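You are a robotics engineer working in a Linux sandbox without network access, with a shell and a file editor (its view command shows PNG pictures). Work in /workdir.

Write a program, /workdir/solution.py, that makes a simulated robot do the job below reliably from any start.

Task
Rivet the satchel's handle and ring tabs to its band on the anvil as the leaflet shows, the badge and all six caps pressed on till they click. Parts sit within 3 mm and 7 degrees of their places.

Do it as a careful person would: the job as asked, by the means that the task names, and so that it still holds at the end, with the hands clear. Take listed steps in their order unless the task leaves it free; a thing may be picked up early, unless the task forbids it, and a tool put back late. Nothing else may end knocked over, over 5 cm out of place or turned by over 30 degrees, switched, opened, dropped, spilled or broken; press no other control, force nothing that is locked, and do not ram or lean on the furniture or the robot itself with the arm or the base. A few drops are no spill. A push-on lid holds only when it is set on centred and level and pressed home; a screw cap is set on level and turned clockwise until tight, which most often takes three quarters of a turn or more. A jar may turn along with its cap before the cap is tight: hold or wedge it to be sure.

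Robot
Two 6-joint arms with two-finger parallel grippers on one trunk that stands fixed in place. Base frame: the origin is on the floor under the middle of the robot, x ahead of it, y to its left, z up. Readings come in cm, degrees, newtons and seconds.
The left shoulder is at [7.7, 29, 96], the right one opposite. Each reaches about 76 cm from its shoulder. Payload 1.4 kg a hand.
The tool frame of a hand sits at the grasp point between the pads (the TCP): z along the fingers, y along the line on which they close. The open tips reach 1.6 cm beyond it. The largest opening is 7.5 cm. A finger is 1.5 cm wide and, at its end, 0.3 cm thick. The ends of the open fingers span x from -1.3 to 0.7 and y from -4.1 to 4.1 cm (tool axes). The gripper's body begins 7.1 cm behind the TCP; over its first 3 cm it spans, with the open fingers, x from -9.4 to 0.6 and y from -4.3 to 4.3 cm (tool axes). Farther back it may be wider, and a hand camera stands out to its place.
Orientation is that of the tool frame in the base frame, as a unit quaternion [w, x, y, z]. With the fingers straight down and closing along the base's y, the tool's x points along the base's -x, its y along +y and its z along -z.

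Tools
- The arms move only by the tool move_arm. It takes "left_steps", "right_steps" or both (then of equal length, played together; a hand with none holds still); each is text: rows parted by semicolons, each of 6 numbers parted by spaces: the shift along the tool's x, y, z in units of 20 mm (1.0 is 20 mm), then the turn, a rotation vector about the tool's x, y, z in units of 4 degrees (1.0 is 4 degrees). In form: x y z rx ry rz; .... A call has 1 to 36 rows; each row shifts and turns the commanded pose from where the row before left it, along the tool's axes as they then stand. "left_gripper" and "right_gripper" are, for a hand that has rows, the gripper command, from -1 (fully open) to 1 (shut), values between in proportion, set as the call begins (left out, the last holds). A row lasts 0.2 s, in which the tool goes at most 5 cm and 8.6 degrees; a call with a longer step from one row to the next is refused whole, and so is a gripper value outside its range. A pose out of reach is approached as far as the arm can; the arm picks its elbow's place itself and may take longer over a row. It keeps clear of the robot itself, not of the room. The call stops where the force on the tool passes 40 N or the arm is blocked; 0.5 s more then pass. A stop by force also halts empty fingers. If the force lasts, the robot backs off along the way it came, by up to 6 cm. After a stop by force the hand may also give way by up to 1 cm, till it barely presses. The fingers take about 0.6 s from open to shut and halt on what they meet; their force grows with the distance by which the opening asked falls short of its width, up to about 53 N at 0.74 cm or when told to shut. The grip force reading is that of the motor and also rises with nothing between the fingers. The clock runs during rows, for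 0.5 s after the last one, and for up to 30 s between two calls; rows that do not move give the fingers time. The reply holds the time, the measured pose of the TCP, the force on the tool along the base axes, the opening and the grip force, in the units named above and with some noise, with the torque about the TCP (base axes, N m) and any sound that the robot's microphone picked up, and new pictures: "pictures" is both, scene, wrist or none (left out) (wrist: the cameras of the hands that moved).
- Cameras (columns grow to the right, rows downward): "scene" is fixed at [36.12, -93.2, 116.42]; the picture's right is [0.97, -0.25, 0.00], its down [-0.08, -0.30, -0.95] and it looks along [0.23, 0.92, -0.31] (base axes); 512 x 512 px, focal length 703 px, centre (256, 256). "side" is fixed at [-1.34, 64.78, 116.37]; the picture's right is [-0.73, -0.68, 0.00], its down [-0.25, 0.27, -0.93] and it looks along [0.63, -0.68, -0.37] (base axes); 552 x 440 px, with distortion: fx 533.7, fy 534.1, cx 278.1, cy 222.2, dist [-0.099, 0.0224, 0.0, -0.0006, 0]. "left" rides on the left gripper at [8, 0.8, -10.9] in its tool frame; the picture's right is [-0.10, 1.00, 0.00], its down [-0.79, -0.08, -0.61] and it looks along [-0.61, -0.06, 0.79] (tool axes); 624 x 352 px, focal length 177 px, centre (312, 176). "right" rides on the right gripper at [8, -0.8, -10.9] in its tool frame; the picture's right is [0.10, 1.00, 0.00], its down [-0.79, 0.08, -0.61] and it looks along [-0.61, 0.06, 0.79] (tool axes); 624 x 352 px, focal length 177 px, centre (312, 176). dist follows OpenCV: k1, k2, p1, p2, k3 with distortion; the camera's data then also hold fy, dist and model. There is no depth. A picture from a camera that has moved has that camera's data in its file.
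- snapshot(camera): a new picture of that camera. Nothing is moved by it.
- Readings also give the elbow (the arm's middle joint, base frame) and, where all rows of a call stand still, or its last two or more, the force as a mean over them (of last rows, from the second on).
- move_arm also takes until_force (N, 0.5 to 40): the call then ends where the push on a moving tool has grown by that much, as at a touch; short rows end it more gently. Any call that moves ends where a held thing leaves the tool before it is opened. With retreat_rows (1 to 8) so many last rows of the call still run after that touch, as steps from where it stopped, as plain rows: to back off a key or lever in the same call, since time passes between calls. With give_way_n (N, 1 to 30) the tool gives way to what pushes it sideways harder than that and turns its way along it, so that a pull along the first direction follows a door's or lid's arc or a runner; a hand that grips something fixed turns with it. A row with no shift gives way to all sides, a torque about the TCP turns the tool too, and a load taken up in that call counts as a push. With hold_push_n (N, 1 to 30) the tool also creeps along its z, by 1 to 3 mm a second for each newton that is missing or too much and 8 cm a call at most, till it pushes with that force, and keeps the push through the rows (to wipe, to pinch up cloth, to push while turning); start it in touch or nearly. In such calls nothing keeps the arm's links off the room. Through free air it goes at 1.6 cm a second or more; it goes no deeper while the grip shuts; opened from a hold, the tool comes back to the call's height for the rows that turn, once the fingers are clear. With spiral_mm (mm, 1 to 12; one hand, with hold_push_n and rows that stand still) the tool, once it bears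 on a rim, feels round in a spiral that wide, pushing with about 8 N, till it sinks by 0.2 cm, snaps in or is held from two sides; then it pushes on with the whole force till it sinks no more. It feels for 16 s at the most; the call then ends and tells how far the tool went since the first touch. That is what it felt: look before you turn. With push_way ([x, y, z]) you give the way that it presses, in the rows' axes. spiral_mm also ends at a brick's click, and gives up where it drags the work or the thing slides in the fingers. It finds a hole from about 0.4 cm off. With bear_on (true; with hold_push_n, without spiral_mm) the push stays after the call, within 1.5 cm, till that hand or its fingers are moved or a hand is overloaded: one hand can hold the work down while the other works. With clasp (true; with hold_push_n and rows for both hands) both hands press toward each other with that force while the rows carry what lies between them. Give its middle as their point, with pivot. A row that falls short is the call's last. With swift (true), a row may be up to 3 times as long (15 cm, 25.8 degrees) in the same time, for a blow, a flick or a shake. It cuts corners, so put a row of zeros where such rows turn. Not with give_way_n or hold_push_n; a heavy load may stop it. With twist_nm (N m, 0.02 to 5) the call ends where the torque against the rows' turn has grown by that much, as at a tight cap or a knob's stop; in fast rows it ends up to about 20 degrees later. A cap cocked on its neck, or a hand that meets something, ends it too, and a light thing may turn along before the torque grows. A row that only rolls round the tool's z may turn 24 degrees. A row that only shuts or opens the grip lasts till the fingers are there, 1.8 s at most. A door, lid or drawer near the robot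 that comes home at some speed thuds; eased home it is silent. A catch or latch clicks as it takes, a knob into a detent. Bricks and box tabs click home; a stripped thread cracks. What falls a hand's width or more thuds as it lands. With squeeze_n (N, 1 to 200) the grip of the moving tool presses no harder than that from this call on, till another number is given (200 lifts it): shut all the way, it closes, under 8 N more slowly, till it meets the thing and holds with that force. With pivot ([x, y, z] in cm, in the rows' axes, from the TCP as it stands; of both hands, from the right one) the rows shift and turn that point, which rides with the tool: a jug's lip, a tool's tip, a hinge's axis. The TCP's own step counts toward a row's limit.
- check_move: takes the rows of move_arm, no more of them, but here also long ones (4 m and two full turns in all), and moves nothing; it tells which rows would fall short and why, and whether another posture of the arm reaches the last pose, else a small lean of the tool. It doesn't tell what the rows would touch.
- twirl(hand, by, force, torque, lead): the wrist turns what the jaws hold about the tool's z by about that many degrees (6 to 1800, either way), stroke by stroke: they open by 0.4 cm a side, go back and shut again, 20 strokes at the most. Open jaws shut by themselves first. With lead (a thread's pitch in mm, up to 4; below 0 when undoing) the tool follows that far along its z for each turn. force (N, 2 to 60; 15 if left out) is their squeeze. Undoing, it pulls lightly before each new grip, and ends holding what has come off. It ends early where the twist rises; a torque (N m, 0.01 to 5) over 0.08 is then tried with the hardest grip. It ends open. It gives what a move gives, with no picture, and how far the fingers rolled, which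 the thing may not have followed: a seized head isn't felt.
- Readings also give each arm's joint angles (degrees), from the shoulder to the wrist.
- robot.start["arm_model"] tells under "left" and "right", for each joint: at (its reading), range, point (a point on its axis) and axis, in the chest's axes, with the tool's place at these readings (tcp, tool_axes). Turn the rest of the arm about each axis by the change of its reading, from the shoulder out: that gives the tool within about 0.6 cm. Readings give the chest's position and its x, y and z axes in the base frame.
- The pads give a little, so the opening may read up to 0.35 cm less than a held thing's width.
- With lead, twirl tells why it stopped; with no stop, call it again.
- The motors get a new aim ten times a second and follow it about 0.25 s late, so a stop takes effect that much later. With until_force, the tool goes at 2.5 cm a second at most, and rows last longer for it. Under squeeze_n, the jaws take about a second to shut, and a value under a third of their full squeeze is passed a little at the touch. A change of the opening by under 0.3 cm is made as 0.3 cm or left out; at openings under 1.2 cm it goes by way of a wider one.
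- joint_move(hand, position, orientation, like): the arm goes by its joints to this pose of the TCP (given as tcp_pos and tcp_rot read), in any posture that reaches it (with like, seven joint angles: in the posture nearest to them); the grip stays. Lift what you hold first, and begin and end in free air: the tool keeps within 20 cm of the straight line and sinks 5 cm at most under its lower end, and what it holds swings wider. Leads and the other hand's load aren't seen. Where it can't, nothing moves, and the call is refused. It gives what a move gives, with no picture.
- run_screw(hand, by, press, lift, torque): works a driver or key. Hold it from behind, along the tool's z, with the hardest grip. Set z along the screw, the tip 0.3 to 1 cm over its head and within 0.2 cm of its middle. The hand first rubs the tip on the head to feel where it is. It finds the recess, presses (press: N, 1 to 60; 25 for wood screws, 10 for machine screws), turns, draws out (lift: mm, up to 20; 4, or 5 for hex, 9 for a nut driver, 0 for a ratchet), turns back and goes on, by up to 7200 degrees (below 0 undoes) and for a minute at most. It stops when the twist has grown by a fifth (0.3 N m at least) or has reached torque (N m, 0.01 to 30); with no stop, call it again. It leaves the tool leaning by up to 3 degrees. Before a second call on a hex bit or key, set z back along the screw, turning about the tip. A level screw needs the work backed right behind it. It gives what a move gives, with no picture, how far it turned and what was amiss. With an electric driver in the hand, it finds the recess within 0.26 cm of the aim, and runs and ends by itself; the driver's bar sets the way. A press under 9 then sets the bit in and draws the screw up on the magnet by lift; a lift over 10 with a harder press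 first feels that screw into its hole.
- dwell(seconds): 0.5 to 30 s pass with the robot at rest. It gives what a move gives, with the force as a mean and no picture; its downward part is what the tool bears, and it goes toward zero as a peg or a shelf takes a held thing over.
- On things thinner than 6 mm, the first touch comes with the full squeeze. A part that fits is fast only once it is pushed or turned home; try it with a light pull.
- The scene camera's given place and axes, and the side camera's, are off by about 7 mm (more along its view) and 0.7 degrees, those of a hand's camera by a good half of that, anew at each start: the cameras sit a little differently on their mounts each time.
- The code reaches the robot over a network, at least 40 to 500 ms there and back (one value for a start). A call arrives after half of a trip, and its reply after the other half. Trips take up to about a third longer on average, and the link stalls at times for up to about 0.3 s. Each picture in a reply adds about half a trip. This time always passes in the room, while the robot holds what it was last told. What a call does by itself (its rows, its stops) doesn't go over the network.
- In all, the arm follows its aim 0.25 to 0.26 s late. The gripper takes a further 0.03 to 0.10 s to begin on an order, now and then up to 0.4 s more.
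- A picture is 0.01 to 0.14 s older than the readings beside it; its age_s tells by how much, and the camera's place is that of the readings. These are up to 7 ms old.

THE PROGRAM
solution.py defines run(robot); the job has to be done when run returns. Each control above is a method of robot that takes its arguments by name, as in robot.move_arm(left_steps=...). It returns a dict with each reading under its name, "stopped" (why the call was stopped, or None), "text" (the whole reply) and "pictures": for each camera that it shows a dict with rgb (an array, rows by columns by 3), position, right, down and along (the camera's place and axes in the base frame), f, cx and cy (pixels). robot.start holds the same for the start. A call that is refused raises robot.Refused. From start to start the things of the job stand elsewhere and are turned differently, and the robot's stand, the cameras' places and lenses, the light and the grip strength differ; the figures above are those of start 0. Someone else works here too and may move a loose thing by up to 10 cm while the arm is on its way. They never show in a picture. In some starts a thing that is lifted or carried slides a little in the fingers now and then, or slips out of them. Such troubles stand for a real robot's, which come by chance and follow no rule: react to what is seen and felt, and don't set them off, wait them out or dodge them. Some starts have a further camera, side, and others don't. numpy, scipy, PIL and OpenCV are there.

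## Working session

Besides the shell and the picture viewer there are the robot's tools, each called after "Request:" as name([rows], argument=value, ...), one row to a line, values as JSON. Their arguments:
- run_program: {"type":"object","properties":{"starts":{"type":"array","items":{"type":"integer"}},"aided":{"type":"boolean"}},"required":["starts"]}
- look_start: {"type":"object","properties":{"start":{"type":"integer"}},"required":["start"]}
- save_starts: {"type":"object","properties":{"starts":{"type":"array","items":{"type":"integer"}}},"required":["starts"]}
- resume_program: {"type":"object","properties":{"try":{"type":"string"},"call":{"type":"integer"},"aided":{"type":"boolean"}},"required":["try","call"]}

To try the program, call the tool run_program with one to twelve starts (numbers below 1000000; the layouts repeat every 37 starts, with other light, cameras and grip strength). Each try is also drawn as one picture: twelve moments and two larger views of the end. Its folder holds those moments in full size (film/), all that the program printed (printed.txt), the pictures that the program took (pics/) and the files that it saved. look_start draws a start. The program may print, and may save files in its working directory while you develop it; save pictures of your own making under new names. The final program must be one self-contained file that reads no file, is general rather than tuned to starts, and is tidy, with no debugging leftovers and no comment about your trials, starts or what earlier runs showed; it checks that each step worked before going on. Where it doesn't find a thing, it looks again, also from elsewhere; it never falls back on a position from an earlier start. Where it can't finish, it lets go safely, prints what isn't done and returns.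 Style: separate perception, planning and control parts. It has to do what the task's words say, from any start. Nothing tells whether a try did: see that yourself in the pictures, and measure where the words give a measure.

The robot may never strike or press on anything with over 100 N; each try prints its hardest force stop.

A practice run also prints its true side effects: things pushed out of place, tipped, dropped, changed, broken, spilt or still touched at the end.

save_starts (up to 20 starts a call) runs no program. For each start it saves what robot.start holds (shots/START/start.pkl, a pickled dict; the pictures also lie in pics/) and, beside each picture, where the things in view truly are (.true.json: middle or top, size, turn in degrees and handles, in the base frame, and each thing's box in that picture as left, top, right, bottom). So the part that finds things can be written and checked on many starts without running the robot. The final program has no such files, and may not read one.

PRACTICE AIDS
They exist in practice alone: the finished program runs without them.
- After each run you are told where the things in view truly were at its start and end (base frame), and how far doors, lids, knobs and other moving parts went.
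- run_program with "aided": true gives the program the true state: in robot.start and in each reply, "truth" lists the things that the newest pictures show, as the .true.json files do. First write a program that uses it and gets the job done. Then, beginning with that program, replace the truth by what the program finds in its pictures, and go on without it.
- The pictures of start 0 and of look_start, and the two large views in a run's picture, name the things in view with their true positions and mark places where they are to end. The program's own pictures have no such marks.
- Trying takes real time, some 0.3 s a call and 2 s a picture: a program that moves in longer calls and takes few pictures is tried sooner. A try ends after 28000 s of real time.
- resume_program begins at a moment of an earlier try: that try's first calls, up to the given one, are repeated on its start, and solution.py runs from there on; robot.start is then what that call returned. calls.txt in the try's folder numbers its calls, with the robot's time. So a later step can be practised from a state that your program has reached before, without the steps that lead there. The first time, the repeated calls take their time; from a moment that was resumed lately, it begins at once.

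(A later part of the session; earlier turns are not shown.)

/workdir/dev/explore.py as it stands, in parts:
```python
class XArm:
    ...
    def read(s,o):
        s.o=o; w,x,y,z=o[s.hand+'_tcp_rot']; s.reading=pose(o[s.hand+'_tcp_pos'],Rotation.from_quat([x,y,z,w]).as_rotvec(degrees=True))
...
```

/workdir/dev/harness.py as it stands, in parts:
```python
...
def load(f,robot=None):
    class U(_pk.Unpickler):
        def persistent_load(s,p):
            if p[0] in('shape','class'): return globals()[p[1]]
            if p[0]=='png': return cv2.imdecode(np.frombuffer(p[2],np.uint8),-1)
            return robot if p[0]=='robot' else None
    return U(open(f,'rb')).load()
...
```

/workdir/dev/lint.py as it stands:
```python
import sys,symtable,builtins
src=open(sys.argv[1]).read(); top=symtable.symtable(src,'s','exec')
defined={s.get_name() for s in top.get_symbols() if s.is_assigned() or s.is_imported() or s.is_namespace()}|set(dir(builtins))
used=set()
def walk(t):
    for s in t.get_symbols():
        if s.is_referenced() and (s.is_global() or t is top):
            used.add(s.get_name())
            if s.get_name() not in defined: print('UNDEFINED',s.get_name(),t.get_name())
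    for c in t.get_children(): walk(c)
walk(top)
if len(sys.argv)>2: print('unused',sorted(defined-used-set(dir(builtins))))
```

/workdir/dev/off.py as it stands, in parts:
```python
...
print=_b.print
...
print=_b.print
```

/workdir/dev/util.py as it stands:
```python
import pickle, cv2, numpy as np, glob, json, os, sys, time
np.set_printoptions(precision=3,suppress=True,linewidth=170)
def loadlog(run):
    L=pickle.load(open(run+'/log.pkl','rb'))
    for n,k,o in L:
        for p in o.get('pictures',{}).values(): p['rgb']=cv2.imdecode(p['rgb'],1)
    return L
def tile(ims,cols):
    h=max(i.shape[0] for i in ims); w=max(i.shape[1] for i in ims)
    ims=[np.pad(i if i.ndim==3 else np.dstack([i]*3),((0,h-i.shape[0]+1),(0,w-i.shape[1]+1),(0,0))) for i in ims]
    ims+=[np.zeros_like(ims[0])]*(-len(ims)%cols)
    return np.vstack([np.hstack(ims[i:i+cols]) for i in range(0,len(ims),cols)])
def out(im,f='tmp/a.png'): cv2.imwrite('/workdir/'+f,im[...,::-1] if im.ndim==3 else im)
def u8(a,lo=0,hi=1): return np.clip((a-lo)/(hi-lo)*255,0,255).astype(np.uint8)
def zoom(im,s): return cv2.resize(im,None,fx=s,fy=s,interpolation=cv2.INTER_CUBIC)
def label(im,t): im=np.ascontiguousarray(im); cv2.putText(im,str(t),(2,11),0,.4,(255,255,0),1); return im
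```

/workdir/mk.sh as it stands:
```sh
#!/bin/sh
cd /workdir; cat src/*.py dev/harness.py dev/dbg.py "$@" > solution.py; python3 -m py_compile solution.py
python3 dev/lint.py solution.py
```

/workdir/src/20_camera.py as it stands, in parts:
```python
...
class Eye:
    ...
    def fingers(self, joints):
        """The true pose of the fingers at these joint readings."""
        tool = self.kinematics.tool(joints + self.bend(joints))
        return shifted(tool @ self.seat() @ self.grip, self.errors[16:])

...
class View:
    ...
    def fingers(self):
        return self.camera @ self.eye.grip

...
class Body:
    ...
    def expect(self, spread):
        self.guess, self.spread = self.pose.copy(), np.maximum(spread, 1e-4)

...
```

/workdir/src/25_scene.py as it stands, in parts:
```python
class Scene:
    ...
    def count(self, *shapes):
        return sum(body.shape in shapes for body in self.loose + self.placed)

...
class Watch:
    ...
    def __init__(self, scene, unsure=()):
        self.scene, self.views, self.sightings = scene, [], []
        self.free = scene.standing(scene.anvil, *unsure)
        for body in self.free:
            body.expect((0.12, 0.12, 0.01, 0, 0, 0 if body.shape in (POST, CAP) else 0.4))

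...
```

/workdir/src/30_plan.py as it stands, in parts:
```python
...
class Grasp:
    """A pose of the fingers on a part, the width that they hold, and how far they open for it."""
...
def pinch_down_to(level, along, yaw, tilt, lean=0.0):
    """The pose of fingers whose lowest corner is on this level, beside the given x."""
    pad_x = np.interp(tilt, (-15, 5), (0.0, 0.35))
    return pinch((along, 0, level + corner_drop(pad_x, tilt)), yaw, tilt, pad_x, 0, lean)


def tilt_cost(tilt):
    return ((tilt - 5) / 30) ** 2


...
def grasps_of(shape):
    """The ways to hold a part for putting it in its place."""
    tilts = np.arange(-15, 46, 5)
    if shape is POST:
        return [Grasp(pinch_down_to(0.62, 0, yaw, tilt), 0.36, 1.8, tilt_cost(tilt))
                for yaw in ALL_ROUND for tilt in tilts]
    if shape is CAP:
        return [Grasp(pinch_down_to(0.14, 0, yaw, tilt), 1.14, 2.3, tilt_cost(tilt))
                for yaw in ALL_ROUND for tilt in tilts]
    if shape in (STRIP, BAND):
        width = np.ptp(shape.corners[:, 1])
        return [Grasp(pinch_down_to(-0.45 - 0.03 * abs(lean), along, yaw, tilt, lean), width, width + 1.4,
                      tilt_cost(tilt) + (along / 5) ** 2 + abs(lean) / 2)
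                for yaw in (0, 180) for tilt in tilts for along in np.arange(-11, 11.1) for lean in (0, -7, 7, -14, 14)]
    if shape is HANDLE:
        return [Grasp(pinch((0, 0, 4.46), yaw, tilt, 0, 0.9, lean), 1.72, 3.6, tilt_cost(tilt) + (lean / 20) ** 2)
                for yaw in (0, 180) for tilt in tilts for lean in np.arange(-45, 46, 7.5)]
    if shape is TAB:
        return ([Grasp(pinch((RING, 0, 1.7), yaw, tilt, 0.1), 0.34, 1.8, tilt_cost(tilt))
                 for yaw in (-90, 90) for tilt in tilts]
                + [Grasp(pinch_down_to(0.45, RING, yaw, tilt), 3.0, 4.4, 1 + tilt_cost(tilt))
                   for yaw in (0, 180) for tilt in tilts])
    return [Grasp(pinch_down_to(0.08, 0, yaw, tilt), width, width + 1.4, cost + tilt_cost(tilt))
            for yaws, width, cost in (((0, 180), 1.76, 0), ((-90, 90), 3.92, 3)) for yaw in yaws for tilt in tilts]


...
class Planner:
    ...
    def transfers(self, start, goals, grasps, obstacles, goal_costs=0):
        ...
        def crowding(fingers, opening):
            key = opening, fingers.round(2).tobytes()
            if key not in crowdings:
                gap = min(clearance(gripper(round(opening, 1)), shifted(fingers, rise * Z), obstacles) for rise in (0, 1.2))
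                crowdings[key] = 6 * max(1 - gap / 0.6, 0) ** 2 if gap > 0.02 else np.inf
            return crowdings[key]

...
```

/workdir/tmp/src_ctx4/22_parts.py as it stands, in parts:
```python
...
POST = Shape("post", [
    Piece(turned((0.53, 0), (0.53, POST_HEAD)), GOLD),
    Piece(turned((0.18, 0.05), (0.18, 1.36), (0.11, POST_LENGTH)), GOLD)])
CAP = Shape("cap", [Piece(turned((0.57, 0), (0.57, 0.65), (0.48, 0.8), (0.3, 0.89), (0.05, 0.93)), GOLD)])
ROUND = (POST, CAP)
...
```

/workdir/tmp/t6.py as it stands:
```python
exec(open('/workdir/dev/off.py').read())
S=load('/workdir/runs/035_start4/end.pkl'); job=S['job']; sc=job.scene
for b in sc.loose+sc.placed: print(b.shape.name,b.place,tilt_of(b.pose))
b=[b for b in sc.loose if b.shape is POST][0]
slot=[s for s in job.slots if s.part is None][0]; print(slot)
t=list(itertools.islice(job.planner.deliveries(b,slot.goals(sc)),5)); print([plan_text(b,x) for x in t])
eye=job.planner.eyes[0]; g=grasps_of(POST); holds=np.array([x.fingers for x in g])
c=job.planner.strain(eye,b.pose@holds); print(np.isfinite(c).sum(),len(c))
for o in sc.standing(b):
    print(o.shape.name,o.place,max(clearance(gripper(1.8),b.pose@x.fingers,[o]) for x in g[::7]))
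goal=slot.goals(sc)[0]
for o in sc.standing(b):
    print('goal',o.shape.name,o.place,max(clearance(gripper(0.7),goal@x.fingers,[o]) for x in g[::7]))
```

View /workdir/tmp/a.png

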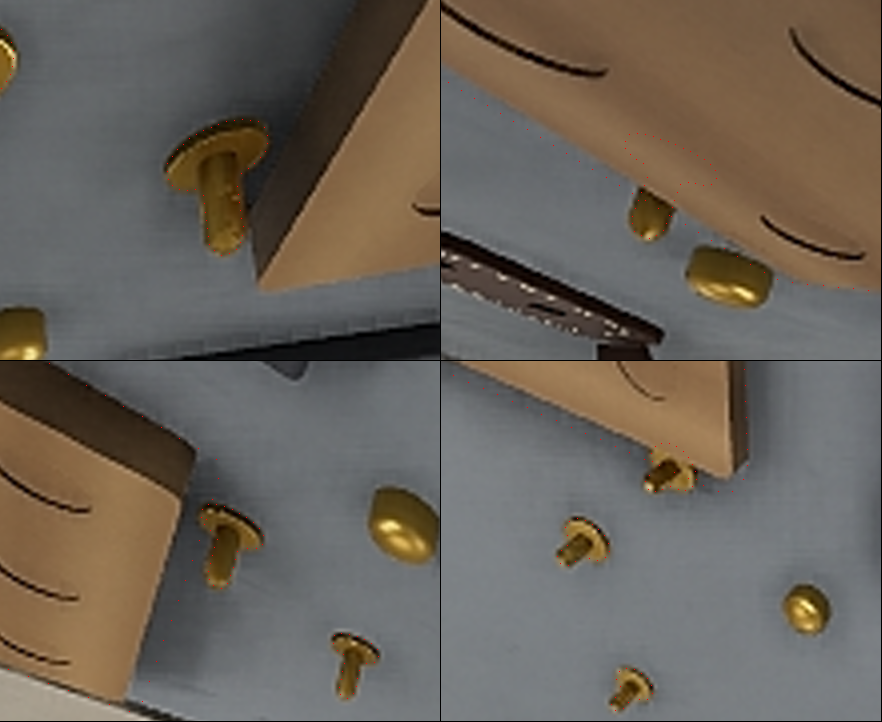

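```bash
cd /workdir && python3 - <<'E'
import re
def sub(f,a,b):
    s=open(f).read(); assert s.count(a)==1,(f,a,s.count(a)); open(f,'w').write(s.replace(a,b))
sub('src/25_scene.py',"body.expect((0.12, 0.12, 0.01, 0, 0, 0 if body.shape in (POST, CAP) else 0.4))","body.expect((0.12, 0.12, 0, 0, 0, 0 if body.shape in ROUND else 0.4))")
sub('src/30_plan.py',"crowdings[key] = 6 * max(1 - gap / 0.6, 0) ** 2 if gap > 0.02 else np.inf","crowdings[key] = 6 * max(1 - gap / 0.6, 0) ** 2 + 20 * (gap < 0.02) if gap > -0.15 else np.inf")
sub('src/30_plan.py',"""        return [Grasp(pinch_down_to(0.62, 0, yaw, tilt), 0.36, 1.8, tilt_cost(tilt))
                for yaw in ALL_ROUND for tilt in tilts]""","""        return [Grasp(pinch_down_to(level, 0, yaw, tilt), 0.36, 1.8, cost + tilt_cost(tilt))
                for yaw in ALL_ROUND for tilt in tilts for level, cost in ((0.62, 0), (1.0, 5))]""")
open('dev/sub.py','w').write('''def sub(f,a,b):
    f='/workdir/src/'+[x for x in __import__('os').listdir('/workdir/src') if x.startswith(f)][0]
    s=open(f).read(); assert s.count(a)==1,(f,a,s.count(a)); open(f,'w').write(s.replace(a,b))
''')
E
sed -i 's/if s.is_referenced() and (s.is_global() or t is top):/if s.get_name()!="self" and s.is_referenced() and (s.is_global() or t is top):/' dev/lint.py
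./mk.sh; python3 tmp/t6.py | grep -A1 "the post at"
```

```text
the post at -7.5 cm from the anvil's middle
['post [ 50.4 -26.8  74. ]->[ 47.3 -13.6  76.4] right cost 27.7 tilt 5->5 az 0->90 at [0.3 0.  0.7]', 'post [ 50.4 -26.8  74. ]->[ 47.3 -13.6  76.4] right cost 27.7 tilt 5->5 az 0->-30 at [0.3 0.  0.7]', 'post [ 50.4 -26.8  74. ]->[ 47.3 -13.6  76.4] right cost 27.7 tilt 5->5 az 0->-15 at [0.3 0.  0.7]', 'post [ 50.4 -26.8  74. ]->[ 47.3 -13.6  76.4] right cost 27.7 tilt 5->5 az 0->0 at [0.3 0.  0.7]', 'post [ 50.4 -26.8  74. ]->[ 47.3 -13.6  76.4] right cost 27.7 tilt 5->5 az 0->120 at [0.3 0.  0.7]']
```

Request:
run_program(starts=[4,5,3], aided=true)

```text
start 4: the program ran to its end; ended at 962 s after 372 calls; force stops 0; side effects: none; picture: runs/036_start4/film.png
truly, at the start (base frame, cm): stiffening strip middle [47.9, 24.6, 76.1], turned -12.0 degrees; leather band middle [46.5, 18.0, 76.2], turned -12.0 degrees; rivet post middle [32.1, -9.2, 74.8], turned 42.0 degrees; rivet post middle [53.7, -29.2, 74.8], turned 164.0 degrees; rivet post middle [58.3, -28.6, 74.8], turned 136.0 degrees; rivet post middle [43.7, -26.7, 76.0], turned 90.0 degrees; rivet post middle [28.6, -22.9, 74.8], turned -14.0 degrees; rivet post middle [50.6, -26.6, 74.8], turned 11.0 degrees; leather handle middle [60.0, -12.8, 76.7], turned 90.0 degrees; ring tab middle [30.5, -31.5, 75.5], turned 86.0 degrees; ring tab middle [36.1, 8.5, 75.5], turned -14.0 degrees; rivet cap middle [40.2, -21.5, 74.5], turned -1.0 degrees; rivet cap middle [54.4, -13.8, 74.5], turned -117.0 degrees; rivet cap middle [34.0, -14.3, 74.5], turned 100.0 degrees; rivet cap middle [52.9, -23.0, 74.5], turned -72.0 degrees; rivet cap middle [37.5, -17.2, 74.5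], turned 142.0 degrees
truly, at the end (base frame, cm): stiffening strip middle [49.4, -6.0, 76.3], turned -80.0 degrees; leather band middle [46.5, 18.0, 76.2], turned -12.0 degrees; rivet post middle [47.4, 6.0, 77.3], turned 33.0 degrees; rivet post middle [46.9, 3.1, 76.9], turned -36.0 degrees; rivet post middle [40.5, -15.6, 74.4], turned 73.0 degrees; rivet post middle [48.3, 1.4, 77.2], turned 124.0 degrees; rivet post middle [46.2, -18.3, 76.8], turned 98.0 degrees; rivet post middle [37.9, -14.4, 74.4], turned -20.0 degrees; leather handle middle [60.0, -12.8, 76.7], turned 90.0 degrees; ring tab middle [30.5, -31.5, 75.5], turned 86.0 degrees; ring tab middle [36.1, 8.5, 75.5], turned -14.0 degrees; rivet cap middle [40.2, -21.5, 74.5], turned -1.0 degrees; rivet cap middle [54.4, -13.8, 74.5], turned -117.0 degrees; rivet cap middle [34.0, -14.3, 74.5], turned 100.0 degrees; rivet cap middle [52.9, -23.0, 74.5], turned -72.0 degrees; rivet cap middle [37.5, -17.2, 74.5], turned 142.0 degrees

start 5: the program ran to its end; ended at 1774 s after 625 calls; force stops 2, the hardest at 40 N; side effects: none; picture: runs/036_start5/film.png
truly, at the start (base frame, cm): stiffening strip middle [59.6, 30.1, 76.1], turned -20.0 degrees; leather band middle [57.4, 23.8, 76.2], turned -20.0 degrees; rivet post middle [45.5, -27.7, 74.8], turned 73.0 degrees; rivet post middle [47.8, -9.4, 74.8], turned -14.0 degrees; rivet post middle [56.7, -28.1, 74.8], turned 173.0 degrees; rivet post middle [37.7, 8.2, 74.8], turned -122.0 degrees; rivet post middle [39.7, -21.3, 74.8], turned -47.0 degrees; rivet post middle [47.6, 5.7, 74.8], turned 75.0 degrees; leather handle middle [71.3, 4.9, 76.7], turned 102.0 degrees; ring tab middle [43.1, 7.3,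 75.5], turned 167.0 degrees; ring tab middle [63.1, 0.4, 75.5], turned 175.0 degrees; rivet cap middle [40.7, -2.9, 74.5], turned -161.0 degrees; rivet cap middle [41.2, -9.6, 74.5], turned -24.0 degrees; rivet cap middle [65.2, -5.9, 74.5], turned -150.0 degrees; rivet cap middle [67.7, -19.9, 74.5], turned -91.0 degrees; rivet cap middle [50.5, -6.4, 74.5], turned 154.0 degrees
truly, at the end (base frame, cm): stiffening strip middle [57.6, 3.9, 76.7], turned -90.0 degrees; leather band middle [57.6, 3.9, 76.9], turned -90.0 degrees; rivet post middle [57.5, 11.4, 77.2], turned 10.0 degrees; rivet post middle [57.5, -3.6, 77.2], turned 164.0 degrees; rivet post middle [57.5, 13.5, 77.2], turned -46.0 degrees; rivet post middle [57.5, -8.2, 77.2], turned -136.0 degrees; rivet post middle [57.6, 16.0, 77.2], turned 132.0 degrees; leather handle middle [71.3, 4.9, 76.7], turned 102.0 degrees; ring tab middle [75.8, -2.7, 74.5], turned -175.0 degrees; ring tab middle [47.6, -15.6, 76.6], turned -31.0 degrees; rivet cap middle [40.7, -2.9, 74.5], turned -161.0 degrees; rivet cap middle [41.2, -9.6, 74.5], turned -24.0 degrees; rivet cap middle [65.2, -5.9, 74.5], turned -150.0 degrees; rivet cap middle [67.7, -19.9, 74.5], turned -91.0 degrees; rivet cap middle [50.5, -6.4, 74.5], turned 154.0 degrees; rivet cap middle [38.7, 4.7, 74.5], turned 82.0 degrees

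start 3: the program crashed; ended at 421 s after 136 calls; force stops 0; side effects: sh post0 is still touched; picture: runs/036_start3/film.png
truly, at the start (base frame, cm): stiffening strip middle [48.4, 37.7, 76.1], turned -6.0 degrees; leather band middle [47.7, 31.0, 76.2], turned -6.0 degrees; rivet post middle [35.2, 5.2, 74.8], turned -50.0 degrees; rivet post middle [52.8, -17.9, 74.8], turned 135.0 degrees; rivet post middle [45.5, -13.8, 76.0], turned -56.0 degrees; rivet post middle [31.9, 18.6, 74.8], turned 95.0 degrees; rivet post middle [41.0, 2.4, 74.8], turned 20.0 degrees; rivet post middle [41.4, -1.2, 74.8], turned -60.0 degrees; leather handle middle [64.1, -4.8, 76.7], turned 89.0 degrees; ring tab middle [28.3, -9.7, 75.5], turned 38.0 degrees; ring tab middle [42.6, 19.5, 75.5], turned 164.0 degrees; rivet cap middle [55.7, 7.2, 74.5], turned 13.0 degrees; rivet cap middle [34.7, -4.2, 74.5], turned 111.0 degrees; rivet cap middle [45.0, -1.6, 75.3], turned -74.0 degrees; rivet cap middle [58.9, 10.4, 74.5], turned -16.0 degrees; rivet cap middle [30.2, -17.2, 74.5], turned 115.0 degrees
truly, at the end (base frame, cm): stiffening strip middle [48.4, 37.7, 76.1], turned -6.0 degrees; leather band middle [47.7, 31.0, 76.2], turned -6.0 degrees; rivet post middle [38.5, 6.5, 92.6], turned -19.0 degrees; rivet post middle [52.8, -17.9, 74.8], turned 135.0 degrees; rivet post middle [45.5, -13.8, 76.0], turned -56.0 degrees; rivet post middle [31.9, 18.6, 74.8], turned 95.0 degrees; rivet post middle [41.0, 2.4, 74.8], turned 20.0 degrees; rivet post middle [41.4, -1.2, 74.8], turned -60.0 degrees; leather handle middle [64.1, -4.8, 76.7], turned 89.0 degrees; ring tab middle [28.3, -9.7, 75.5], turned 38.0 degrees; ring tab middle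 [42.6, 19.5, 75.5], turned 164.0 degrees; rivet cap middle [55.7, 7.2, 74.5], turned 13.0 degrees; rivet cap middle [34.7, -4.2, 74.5], turned 111.0 degrees; rivet cap middle [45.0, -1.6, 75.3], turned -74.0 degrees; rivet cap middle [58.9, 10.4, 74.5], turned -16.0 degrees; rivet cap middle [30.2, -17.2, 74.5], turned 115.0 degrees
Traceback (most recent call last):
  File "solution.py", line 2104, in run
    job.leave()
    ~~~~~~~~~^^
  File "solution.py", line 2091, in leave
    self.recover(None)
    ~~~~~~~~~~~~^^^^^^
  File "solution.py", line 2060, in recover
    hands.go(hands.carrying(shifted(hands.transfer.start, 3 * Z)))
    ~~~~~~~~^^^^^^^^^^^^^^^^^^^^^^^^^^^^^^^^^^^^^^^^^^^^^^^^^^^^^^
  File "solution.py", line 1631, in go
    self.arm.travel(target, *self.headroom(), **options)
    ~~~~~~~~~~~~~~~^^^^^^^^^^^^^^^^^^^^^^^^^^^^^^^^^^^^^
  File "solution.py", line 1536, in travel
    raise Trouble("the %s arm was stopped on its way" % self.hand)
<run_path>.Trouble: the left arm was stopped on its way
```

```bash
cd /workdir; sed -n '/STOCK/,$p' runs/036_start3/dev.txt | cut -c1-250 | head -50
```

```text
STOCK band(46.7,31.2,76.0) strip(47.3,37.9,76.0) handle(63.3,-4.7,74.0) badge(36.1,1.1,75.4) ring tab(26.9,-10.2,74.0) ring tab(42.1,19.5,74.0) cap(36.6,9.3,74.0) cap(33.8,-4.2,74.0) cap(44.1,-1.6,74.8) cap(58.1,10.6,73.9) cap(54.8,7.4,74.0) post(44.
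PLAN post at 12.1 cm from  post [34.2  5.3 74. ]->[46.6 21.2 76.4] left cost 0.1 tilt 5->5 az 60->90 at [0.2 0.3 0.7]
  gold 0.84 post [34.2  5.3 74. ] t0 0.89
 seen q 0.58 [ 0.02  0.06 -0.    0.   -0.   -0.  ] qx 0.56 qy 0.61 T [35.2, 5.2, 74.8] y-50 t0
 at grasp q 0.66 err [-0.05  0.02  0.03  0.06 -0.07 -0.35] [0.44 0.   0.43]
 shut w 0.32 of 0.36 []
  in hand q 0.82 [-0.1  -0.02 -0.02 -0.09 -0.17  0.  ] w 0.32 T-est [ 0.89 -0.2   0.02] t0/0
  in hand q 0.90 [ 0.   -0.01  0.   -0.05 -0.39  0.  ] w 0.32 T-est [ 0.89 -0.32  0.13] t1/0
  in hand q 0.91 [ 0.01  0.    0.01 -0.03 -0.41  0.  ] w 0.32 T-est [ 0.92 -0.28  0.14] t1/0
   dab [ 0.   -0.04 -0.12] [-1.06  0.52  1.65]
  in hand q 0.91 [ 0.   -0.    0.   -0.06 -0.39 -0.  ] w 0.32 T-est [ 0.87 -0.28  0.12] t1/0
   ray shift [-0.01 -0.07  0.1 ]
   levelled T-est [ 0.88 -0.21  0.02] t1/0
   dab [ 0.03 -0.42  0.01] [ 0.39 -0.2   3.68]
   dab [-0.11 -0.18 -0.01] [ 0.36 -0.01  4.92]
   dab [-0.12 -0.08  0.  ] [-0.23 -0.01  2.41]
   dab [ 0.09 -0.12 -0.03] [-0.03 -0.03  1.97]
   dab [ 0.01 -0.01  0.  ] [ 0.38 -0.03  3.97]
   dab [ 0.11 -0.01 -0.03] [-1.2   0.2   1.66]
   dab [-0.12 -0.03  0.01] [-0.93 -0.02  3.36]
   dab [-0.06  0.06 -0.03] [0.95 0.01 3.2 ]
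  in hand q 0.91 [-0.01 -0.    0.   -0.04 -0.5   0.  ] w 0.32 T-est [ 0.9  -0.24  0.05] t1/0
   dab [ 0.05 -0.03 -0.03] [0.15 0.33 1.62]
  in hand q 0.91 [-0.01 -0.01  0.   -0.03 -0.54  0.  ] w 0.32 T-est [ 0.95 -0.23  0.03] t2/1
   ray shift [ 0.    0.01 -0.02]
   levelled T-est [ 0.95 -0.25  0.04] t2/1
   dab [ 0.22 -0.18 -0.01] [-0.43  0.19  1.42]
   dab [-0.22 -0.02 -0.01] [ 1.76 -0.31  1.88]
   dab [-0.06  0.1  -0.03] [-0.43  0.1   1.99]
   dab [ 0.04 -0.1  -0.05] [-1.03  0.03  0.83]
   dab [ 0.06  0.1  -0.03] [0.17 0.26 1.15]
   dab [ 0.    0.08 -0.05] [0.19 0.13 0.99]
   dab [ 0.08  0.   -0.07] [0.05 0.43 1.79]
   dab [ 0.03  0.22 -0.07] [-1.3   0.02  0.5 ]
  in hand q 0.91 [-0.01 -0.    0.   -0.05 -0.49  0.  ] w 0.32 T-est [ 0.89 -0.3   0.1 ] t3/0
   dab [-0.16 -0.04 -0.06] [0.1  0.43 2.49]
  in hand q 1.00 [-0.01 -0.    0.   -0.01 -0.06  0.  ] w 0.32 T-est [ 0.95 -0.29  0.05] t3/0
   ray shift [-0.   -0.02  0.03]
   levelled T-est [ 0.96 -0.27  0.02] t3/0
   dab [ 0.02 -0.21 -0.04] [0.44 0.03 2.38]
   dab [-0.21 -0.13 -0.02] [-1.38 -0.04  2.55]
   dab [ 0.07 -0.   -0.04] [0.08 0.06 1.78]
   dab [ 0.07 -0.16 -0.06] [ 0.04 -0.13  2.27]
   dab [ 0.11  0.06 -0.06] [-0.13 -0.33  2.02]
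   dab [ 0.04 -0.01 -0.06] [-0.79  0.18  1.92]
   dab [-0.04 -0.04 -0.02] [0.03 0.21 3.26]
   dab [ 0.1   0.15 -0.06] [0.   0.06 2.12]
  in hand q 1.00 [-0.01 -0.    0.   -0.01 -0.08  0.  ] w 0.32 T-est [ 0.88 -0.3   0.01] t3/0
   dab [-0.    0.   -0.06] [0.37 0.33 3.08]
  in hand q 1.00 [-0.   -0.    0.    0.   -0.05 -0.  ] w 0.32 T-est [ 0.89 -0.24  0.04] t3/0
```

```bash
cd /workdir && grep -n "PLAN strip" runs/036_start4/dev.txt | head -2; sed -n '/PLAN strip/,$p' runs/036_start4/dev.txt | grep -v "cand\|Not done" | cut -c1-200 | head -90
```

```text
131:PLAN strip at 0.0 cm from  strip [47.3 24.3 76. ]->[47.2 -6.2 76.6] left cost 1.7 tilt 30->30 az -13->-90 at [-1.7  0.  -0.1]
154:PLAN strip at 0.0 cm from  strip [47.1 -6.1 77.1]->[47.2 -6.2 76.6] right cost 0.8 tilt 18->20 az 90->90 at [ 0.7  0.  -0.2]
PLAN strip at 0.0 cm from  strip [47.3 24.3 76. ]->[47.2 -6.2 76.6] left cost 1.7 tilt 30->30 az -13->-90 at [-1.7  0.  -0.1]
 seen q 0.95 [ 0.12  0.29 -0.01  0.    0.    1.29] qx 0.93 qy 1.00 T [47.9, 24.6, 76.1] y-12 t0
 at grasp q 0.95 err [-0.14 -0.02 -0.12 -0.1   0.19 -0.09] [-0.47 -0.03 -0.56]
 shut w 2.73 of 2.78 []
  in hand q 0.96 [ 0.06  0.   -0.01  0.01  0.29 -0.07] w 2.73 T-est [0.4  0.03 0.04] t0/0
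  in hand q 0.79 [-0.06  0.01 -0.14  0.18  0.71 -0.18] w 2.73 T-est [ 0.23 -0.04 -0.41] t4/1
  in hand q 0.81 [-0.06  0.02  0.01 -0.01  0.05 -0.1 ] w 2.73 T-est [ 0.25 -0.05 -0.47] t2/0
   dab [ 0.19 -0.19  0.16  0.14 -0.19  0.31] [0.3  0.28 0.36]
   dab [ 0.06 -0.16  0.07  0.09 -0.15  0.29] [ 0.74 -0.15  0.33]
   dab [-0.02 -0.08  0.14 -0.02 -0.08  0.36] [ 1.18 -0.49  0.65]
   dab [-0.1  -0.14  0.12 -0.09 -0.14  0.34] [ 0.97 -0.67  1.1 ]
   dab [-0.08 -0.04  0.13 -0.03 -0.04  0.32] [ 1.05 -0.66  1.03]
   dab [-0.18 -0.04  0.13 -0.23 -0.04  0.35] [ 0.45 -0.19 -0.4 ]
   dab [-0.16 -0.09  0.14 -0.14 -0.09  0.33] [-0.28  0.15  1.03]
   dab [-0.09 -0.01  0.12 -0.12 -0.01  0.34] [ 0.12 -0.09  0.46]
  in hand q 0.83 [ 0.08 -0.    0.1  -0.02  0.45  0.02] w 2.73 T-est [ 0.22  0.02 -0.26] t2/0
   dab [ 0.18 -0.24  0.03  0.03 -0.24  0.14] [-1.42  1.02 -0.08]
   dab [ 0.15 -0.15 -0.44  0.02 -0.15 -0.16] [ 1.04 -0.64 -0.13]
   dab [ 0.04  0.1  -0.21  0.04  0.1  -0.18] [-0.47  0.41 -0.23]
   dab [ 0.02 -0.09 -0.38 -0.   -0.09 -0.24] [ 1.16 -0.37 -0.22]
   dab [ 0.    0.16 -0.34  0.05  0.16 -0.27] [ 1.21 -0.62 -0.66]
  DABS strip left 13
 RESULT strip at 0.0 cm from  q 0.89 [-0.06  0.07  0.48 -2.08  2.3  -0.37] T [47.4, -6.1, 77.1] y-90 t2 call 265
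PLAN strip at 0.0 cm from  strip [47.1 -6.1 77.1]->[47.2 -6.2 76.6] right cost 0.8 tilt 18->20 az 90->90 at [ 0.7  0.  -0.2]
 seen q 0.96 [ 0.05 -0.22  0.02  0.    0.    0.05] qx 0.97 qy 1.00 T [47.4, -6.1, 77.1] y-90 t2
 at grasp q 0.96 err [-0.01 -0.09 -0.03 -0.22  0.09 -0.02] [-0.69 -0.47  0.4 ]
 shut w 2.70 of 2.78 []
  in hand q 0.97 [-0.05 -0.    0.03 -0.02 -0.22 -0.4 ] w 2.7 T-est [ 0.28  0.24 -0.05] t2/2
  in hand q 0.94 [-0.    0.    0.02  0.29  0.01 -0.09] w 2.7 T-est [ 0.19  0.24 -0.02] t2/0
  in hand q 0.98 [ 0.    0.   -0.04  0.17 -0.12 -0.04] w 2.7 T-est [ 0.2   0.22 -0.07] t2/0
   dab [0.33 0.08 0.15 0.32 0.08 0.03] [-0.32 -0.28 -0.16]
   dab [-0.06 -0.12 -0.43 -0.07 -0.12 -0.44] [ 1.04  0.4  -0.16]
  DABS strip right 2
 RESULT strip at 0.0 cm from  q 0.85 [-0.04  0.06  0.48 -1.97  2.2  -0.52] T [47.5, -6.1, 77.1] y-90 t2 call 290
PLAN strip at 0.0 cm from  strip [47.2 -6.1 77.1]->[47.2 -6.2 76.6] right cost 0.8 tilt 18->20 az 90->90 at [ 0.7  0.  -0.2]
 seen q 0.95 [ 0.02 -0.2   0.03 -0.    0.    0.15] qx 0.97 qy 1.00 T [47.5, -6.1, 77.1] y-90 t2
 at grasp q 0.97 err [-0.02 -0.05 -0.08  0.07  0.14 -0.03] [ 0.33  0.44 -0.17]
 shut w 2.70 of 2.78 []
  in hand q 0.97 [ 0.03 -0.01  0.01  0.3  -0.16 -0.03] w 2.7 T-est [ 0.26  0.26 -0.06] t2/2
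  in hand q 0.96 [-0.   -0.    0.03  0.42  0.05 -0.13] w 2.7 T-est [ 0.17  0.2  -0.06] t2/0
  in hand q 0.99 [ 0.    0.   -0.03  0.14 -0.02 -0.08] w 2.7 T-est [ 0.26  0.23 -0.04] t1/0
   dab [ 0.19  0.08  0.11  0.25  0.08 -0.06] [-0.32 -0.37  0.34]
   dab [-0.05 -0.02 -0.14  0.06 -0.02 -0.27] [-0.02  0.   -1.18]
   dab [-0.03  0.02 -0.19  0.03  0.02 -0.22] [-0.97 -0.17 -0.37]
   dab [ 0.03  0.   -0.06  0.08  0.   -0.16] [ 0.11 -0.14 -0.51]
   dab [-0.06  0.09 -0.28 -0.    0.09 -0.31] [ 0.48  0.49 -0.96]
  DABS strip right 5
 RESULT strip at 0.0 cm from  q 0.90 [ 0.06  0.12  0.43 -1.89  2.12 -0.38] T [47.5, -6.0, 77.1] y-90 t2 call 321
PLAN strip at 0.0 cm from  strip [47.3 -6.1 77. ]->[47.2 -6.2 76.6] right cost 0.8 tilt 18->20 az 90->90 at [ 0.7  0.  -0.2]
 seen q 0.97 [-0.02 -0.08  0.04 -0.    0.    0.01] qx 0.99 qy 1.00 T [47.5, -6.0, 77.1] y-90 t2
 at grasp q 0.98 err [ 0.01 -0.02 -0.01  0.07 -0.11  0.03] [-0.1   0.28  0.32]
 shut w 2.70 of 2.78 []
  in hand q 0.99 [ 0.02 -0.    0.    0.07 -0.06 -0.05] w 2.7 T-est [ 0.21  0.24 -0.05] t2/2
  in hand q 0.95 [ 0.01 -0.    0.02  0.42  0.04 -0.13] w 2.7 T-est [ 0.24  0.19 -0.  ] t2/0
  in hand q 0.98 [ 0.    0.   -0.04  0.19 -0.08 -0.08] w 2.7 T-est [ 0.19  0.28 -0.1 ] t2/0
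   dab [-0.05  0.02 -0.02  0.    0.02 -0.17] [-0.82 -0.57 -0.5 ]
   dab [ 0.15  0.12  0.13  0.2   0.13 -0.13] [-0.17  0.21 -0.02]
   dab [-0.07  0.11 -0.08 -0.02  0.11 -0.3 ] [-0.23  0.07 -0.68]
   dab [-0.09  0.03 -0.01 -0.04  0.03 -0.23] [ 0.62  0.14 -0.83]
   dab [ 0.01  0.08  0.12  0.04  0.08 -0.1 ] [-0.74 -0.26 -0.62]
   dab [-0.03  0.13  0.15  0.05  0.13 -0.07] [ 0.23 -0.36 -0.67]
   dab [ 0.22  0.05  0.15  0.12  0.05 -0.04] [-0.18  0.05 -0.29]
   dab [-0.1   0.04 -0.23 -0.14  0.04 -0.36] [ 0.56  0.52 -0.7 ]
  in hand q 0.99 [-0.02  0.    0.03  0.04  0.42 -0.24] w 2.73 T-est [0.22 0.3  0.  ] t1/0
   dab [0.13 0.18 0.17 0.14 0.18 0.1 ] [-1.63 -0.55  0.34]
   dab [ 0.15  0.11 -0.13  0.17  0.11 -0.19] [-0.39  0.33 -0.68]
   dab [-0.11  0.12 -0.29 -0.01  0.12 -0.35] [ 0.27 -0.18 -0.64]
  DABS strip right 11
 RESULT strip at 0.0 cm from  q 0.84 [ 0.2   0.67 -0.05 -1.9   0.47 -2.32] T [49.4, -6.0, 76.3] y-80 t31 call 358
PLAN strip at 0.0 cm from  strip [47.5 -5.7 76.5]->[47.2 -6.2 76.6] right cost 0.7 tilt 13->15 az 88->90 at [ 0.7  0.  -0.3]
 seen q 0.22 [-0.07 -0.35 -0.01  0.   -0.   -1.17] qx 0.15 qy 0.26 T [49.4, -6.0, 76.3] y-80 t31
TROUBLE a strip is not where it should be call 360
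gone []
ANVIL [47.24 -6.16 74.  ] 90.1 call 368
STOCK band(46.1,18.0,76.0) handle(59.7,-12.9,74.0) badge(39.6,-10.9,75.4) ring tab(35.3,8.6,74.0) ring tab(30.1,-32.5,74.0) cap(54.1,-13.9,73.9) cap(36.7,-2.8,73.9) cap(52.8,-23.2,73.9) cap(39.9,-21.8
PLAN strip at 0.0 cm from  strip [68.4 46.2 76. ]->[47.2 -6.2 76.6] left cost 11.8 tilt 45->45 az 61->-95 at [-6.8  0.  -0.2]
 seen q 0.23 [-0.09  0.08 -0.01  0.    0.    1.65] qx 0.11 qy 0.19 T [49.4, -6.0, 76.3] y-80 t31
TROUBLE a strip is not where it should be call 370
gone []
Traceback (most recent call last):
  File "solution.py", line 2099, in run
    job.work()
    ~~~~~~~~^^
  File "solution.py", line 2085, in work
    self.do_step(slots)
    ~~~~~~~~~~~~^^^^^^^
  File "solution.py", line 2072, in do_step
    self.recover(trouble)
    ~~~~~~~~~~~~^^^^^^^^^
  File "solution.py", line 2065, in recover
```

```bash
cd /workdir && sed -n '/STOCK/,/PLAN strip/p' runs/036_start4/dev.txt | grep -E "RESULT|DABS" | cut -c1-200; cat > tmp/t7.py <<'E'
exec(open('/workdir/dev/off.py').read())
S=load('/workdir/runs/036_start4/end.pkl'); job=S['job']; V=S['V']; sc=job.scene
print(len(V))
for i,v in enumerate(V): print(i,v.eye.hand[0],v.fingers[:3,3].round(0),round(v.opening,1),end=' | ')
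E
python3 tmp/t7.py | tail -c 2500; python3 - <<'E'
import json,glob
for f in glob.glob('/workdir/shots/3/pics/*.true.json'):
    print(f,[(t['name'],t['centre'],t.get('yaw')) for t in json.load(open(f))['things'] if 'anvil' in t['name'] or 'block' in t['name']])
E
```

```text
  DABS post left 13
  DABS post right 3
  DABS post right 2
 RESULT post at 12.1 cm from  q 0.74 [-0.05  0.01  0.   -1.05  0.04 -0.  ] T [47.4, 6.0, 77.2] y62 t0 call 147
 RESULT post at 9.6 cm from t q 0.82 [ 0.01 -0.01  0.05 -1.22 -0.23  0.  ] T [47.5, 3.5, 77.2] y-122 t0 call 147
 RESULT post at 7.5 cm from t q 0.75 [-0.03  0.03  0.02  1.84 -1.09  0.  ] T [47.4, 1.4, 77.2] y103 t0 call 147
  DABS post right 3
  DABS post right 4
  DABS post right 2
 RESULT post at -12.1 cm from q 0.77 [ 0.01 -0.11  0.05  0.93  2.34  0.  ] T [47.6, -18.2, 77.2] y62 t0 call 218
 RESULT post at -9.6 cm from  q 0.80 [ 0.01 -0.11  0.04 -1.45 -0.57  0.  ] T [47.5, -15.7, 77.2] y136 t0 call 218
 RESULT post at -7.5 cm from  q 0.82 [ 0.04 -0.1   0.05 -1.04  0.22  0.  ] T [47.6, -13.6, 77.2] y101 t0 call 218
 l [58. 12. 80.] 5.0 | 4 l [59.  1. 79.] 5.0 | 5 r [58.  3. 80.] 5.0 | 6 r [38.  1. 79.] 5.0 | 7 r [33.  4. 80.] 5.0 | 8 r [ 34. -11.  79.] 5.0 | 9 r [ 37. -17.  79.] 5.0 | 10 r [ 58. -13.  83.] 5.0 | 11 r [ 59. -15.  84.] 5.0 | 12 r [ 60. -31.  80.] 5.0 | 13 r [ 59. -27.  80.] 5.0 | 14 r [ 35. -34.  79.] 5.0 | 15 r [ 35. -27.  79.] 5.0 | 16 l [32. -9. 79.] 1.8 | 17 l [32. -9. 77.] 1.8 | 18 l [32. -9. 76.] 0.3 | 19 l [48.  6. 82.] 0.3 | 20 l [47.  6. 80.] 0.3 | 21 l [47.  6. 79.] 0.3 | 22 l [47.  6. 79.] 0.3 | 23 l [47.  6. 79.] 0.3 | 24 r [ 53. -29.  80.] 1.8 | 25 r [ 53. -29.  77.] 1.8 | 26 r [ 53. -29.  76.] 0.3 | 27 r [47.  3. 81.] 0.3 | 28 r [47.  3. 80.] 0.3 | 29 r [47.  3. 79.] 0.3 | 30 r [ 43. -27.  81.] 1.8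 | 31 r [ 43. -27.  79.] 1.8 | 32 r [ 43. -27.  77.] 0.3 | 33 r [47.  1. 82.] 0.3 | 34 r [47.  1. 79.] 0.3 | 35 r [47.  1. 79.] 0.3 | 36 r [50.  6. 81.] 5.0 | 37 r [48.  3. 81.] 5.0 | 38 r [47.  5. 81.] 5.0 | 39 r [ 29. -23.  79.] 1.7 | 40 r [ 29. -23.  77.] 1.7 | 41 r [ 28. -23.  76.] 0.3 | 42 r [ 47. -18.  82.] 0.3 | 43 r [ 47. -18.  80.] 0.3 | 44 r [ 47. -18.  79.] 0.3 | 45 r [ 58. -29.  80.] 1.8 | 46 r [ 58. -29.  77.] 1.8 | 47 r [ 58. -29.  76.] 0.3 | 48 r [ 47. -16.  81.] 0.3 | 49 r [ 47. -15.  79.] 0.3 | 50 r [ 47. -15.  79.] 0.3 | 51 r [ 51. -27.  80.] 1.8 | 52 r [ 51. -27.  78.] 1.8 | 53 r [ 50. -27.  76.] 0.3 | 54 r [ 47. -14.  81.] 0.3 | 55 r [ 47. -13.  79.] 0.3 | 56 r [ 47. -13.  79.] 0.3 | 57 r [ 50. -17.  81.] 5.0 | 58 r [ 46. -13.  81.] 5.0 | 59 r [ 48. -20.  81.] 5.0 | 60 l [45. 25. 80.] 4.2 | 61 l [45. 25. 78.] 4.2 | 62 l [45. 25. 77.] 2.7 | 63 l [50. -3. 81.] 2.7 | 64 l [47. -3. 80.] 2.7 | 65 l [47. -3. 80.] 2.7 | 66 l [51. -7. 82.] 5.0 | 67 l [47. -8. 85.] 5.0 | 68 r [47. -5. 81.] 5.0 | 69 r [47. -7. 81.] 4.1 | 70 r [47. -8. 80.] 4.1 | 71 r [47. -8. 78.] 2.7 | 72 r [49. -8. 81.] 2.7 | 73 r [47. -8. 80.] 2.7 | 74 r [51. -7. 81.] 5.0 | 75 r [47. -4. 81.] 5.0 | 76 l [ 48. -10.  82.] 5.0 | 77 r [47. -7. 82.] 4.2 | 78 r [47. -8. 80.] 4.2 | 79 r [47. -8. 78.] 2.7 | 80 r [50. -8. 81.] 2.7 | 81 r [47. -8. 80.] 2.7 | 82 r [51. -7. 82.] 5.0 | 83 r [49. -3. 82.] 5.0 | 84 r [43. -2. 82.] 5.0 | 85 r [47. -7. 82.] 4.1 | 86 r [47. -7. 80.] 4.1 | 87 r [47. -8. 78.] 2.7 | 88 r [50. -8. 80.] 2.7 | 89 r [47. -8. 80.] 2.7 | 90 r [47. -8. 80.] 2.7 | 91 r [51. -7. 81.] 5.0 | 92 r [49. -3. 81.] 5.0 | 93 r [46. -3. 81.] 5.0 | 94 r [48. -7. 82.] 4.2 | 95 r [51. -7. 81.] 5.0 | 96 r [47. -2. 81.] 5.0 | 97 l [48. -7. 82.] 5.0 | 98 l [66. 39. 82.] 4.2 | /workdir/shots/3/pics/000_side.true.json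 []
/workdir/shots/3/pics/000_scene.true.json []
/workdir/shots/3/pics/000_right.true.json []
/workdir/shots/3/pics/000_left.true.json []
```

```bash
cd /workdir && cat > tmp/t7.py <<'E'
exec(open('/workdir/dev/off.py').read())
S=load('/workdir/runs/036_start4/end.pkl'); job=S['job']; V=S['V']; sc=job.scene
out(tile([label(zoom(V[i].raw,1.2),i) for i in (63,64,65,66,67,68,74,76)],2))
E
python3 tmp/t7.py
```

```text
(no output)
```

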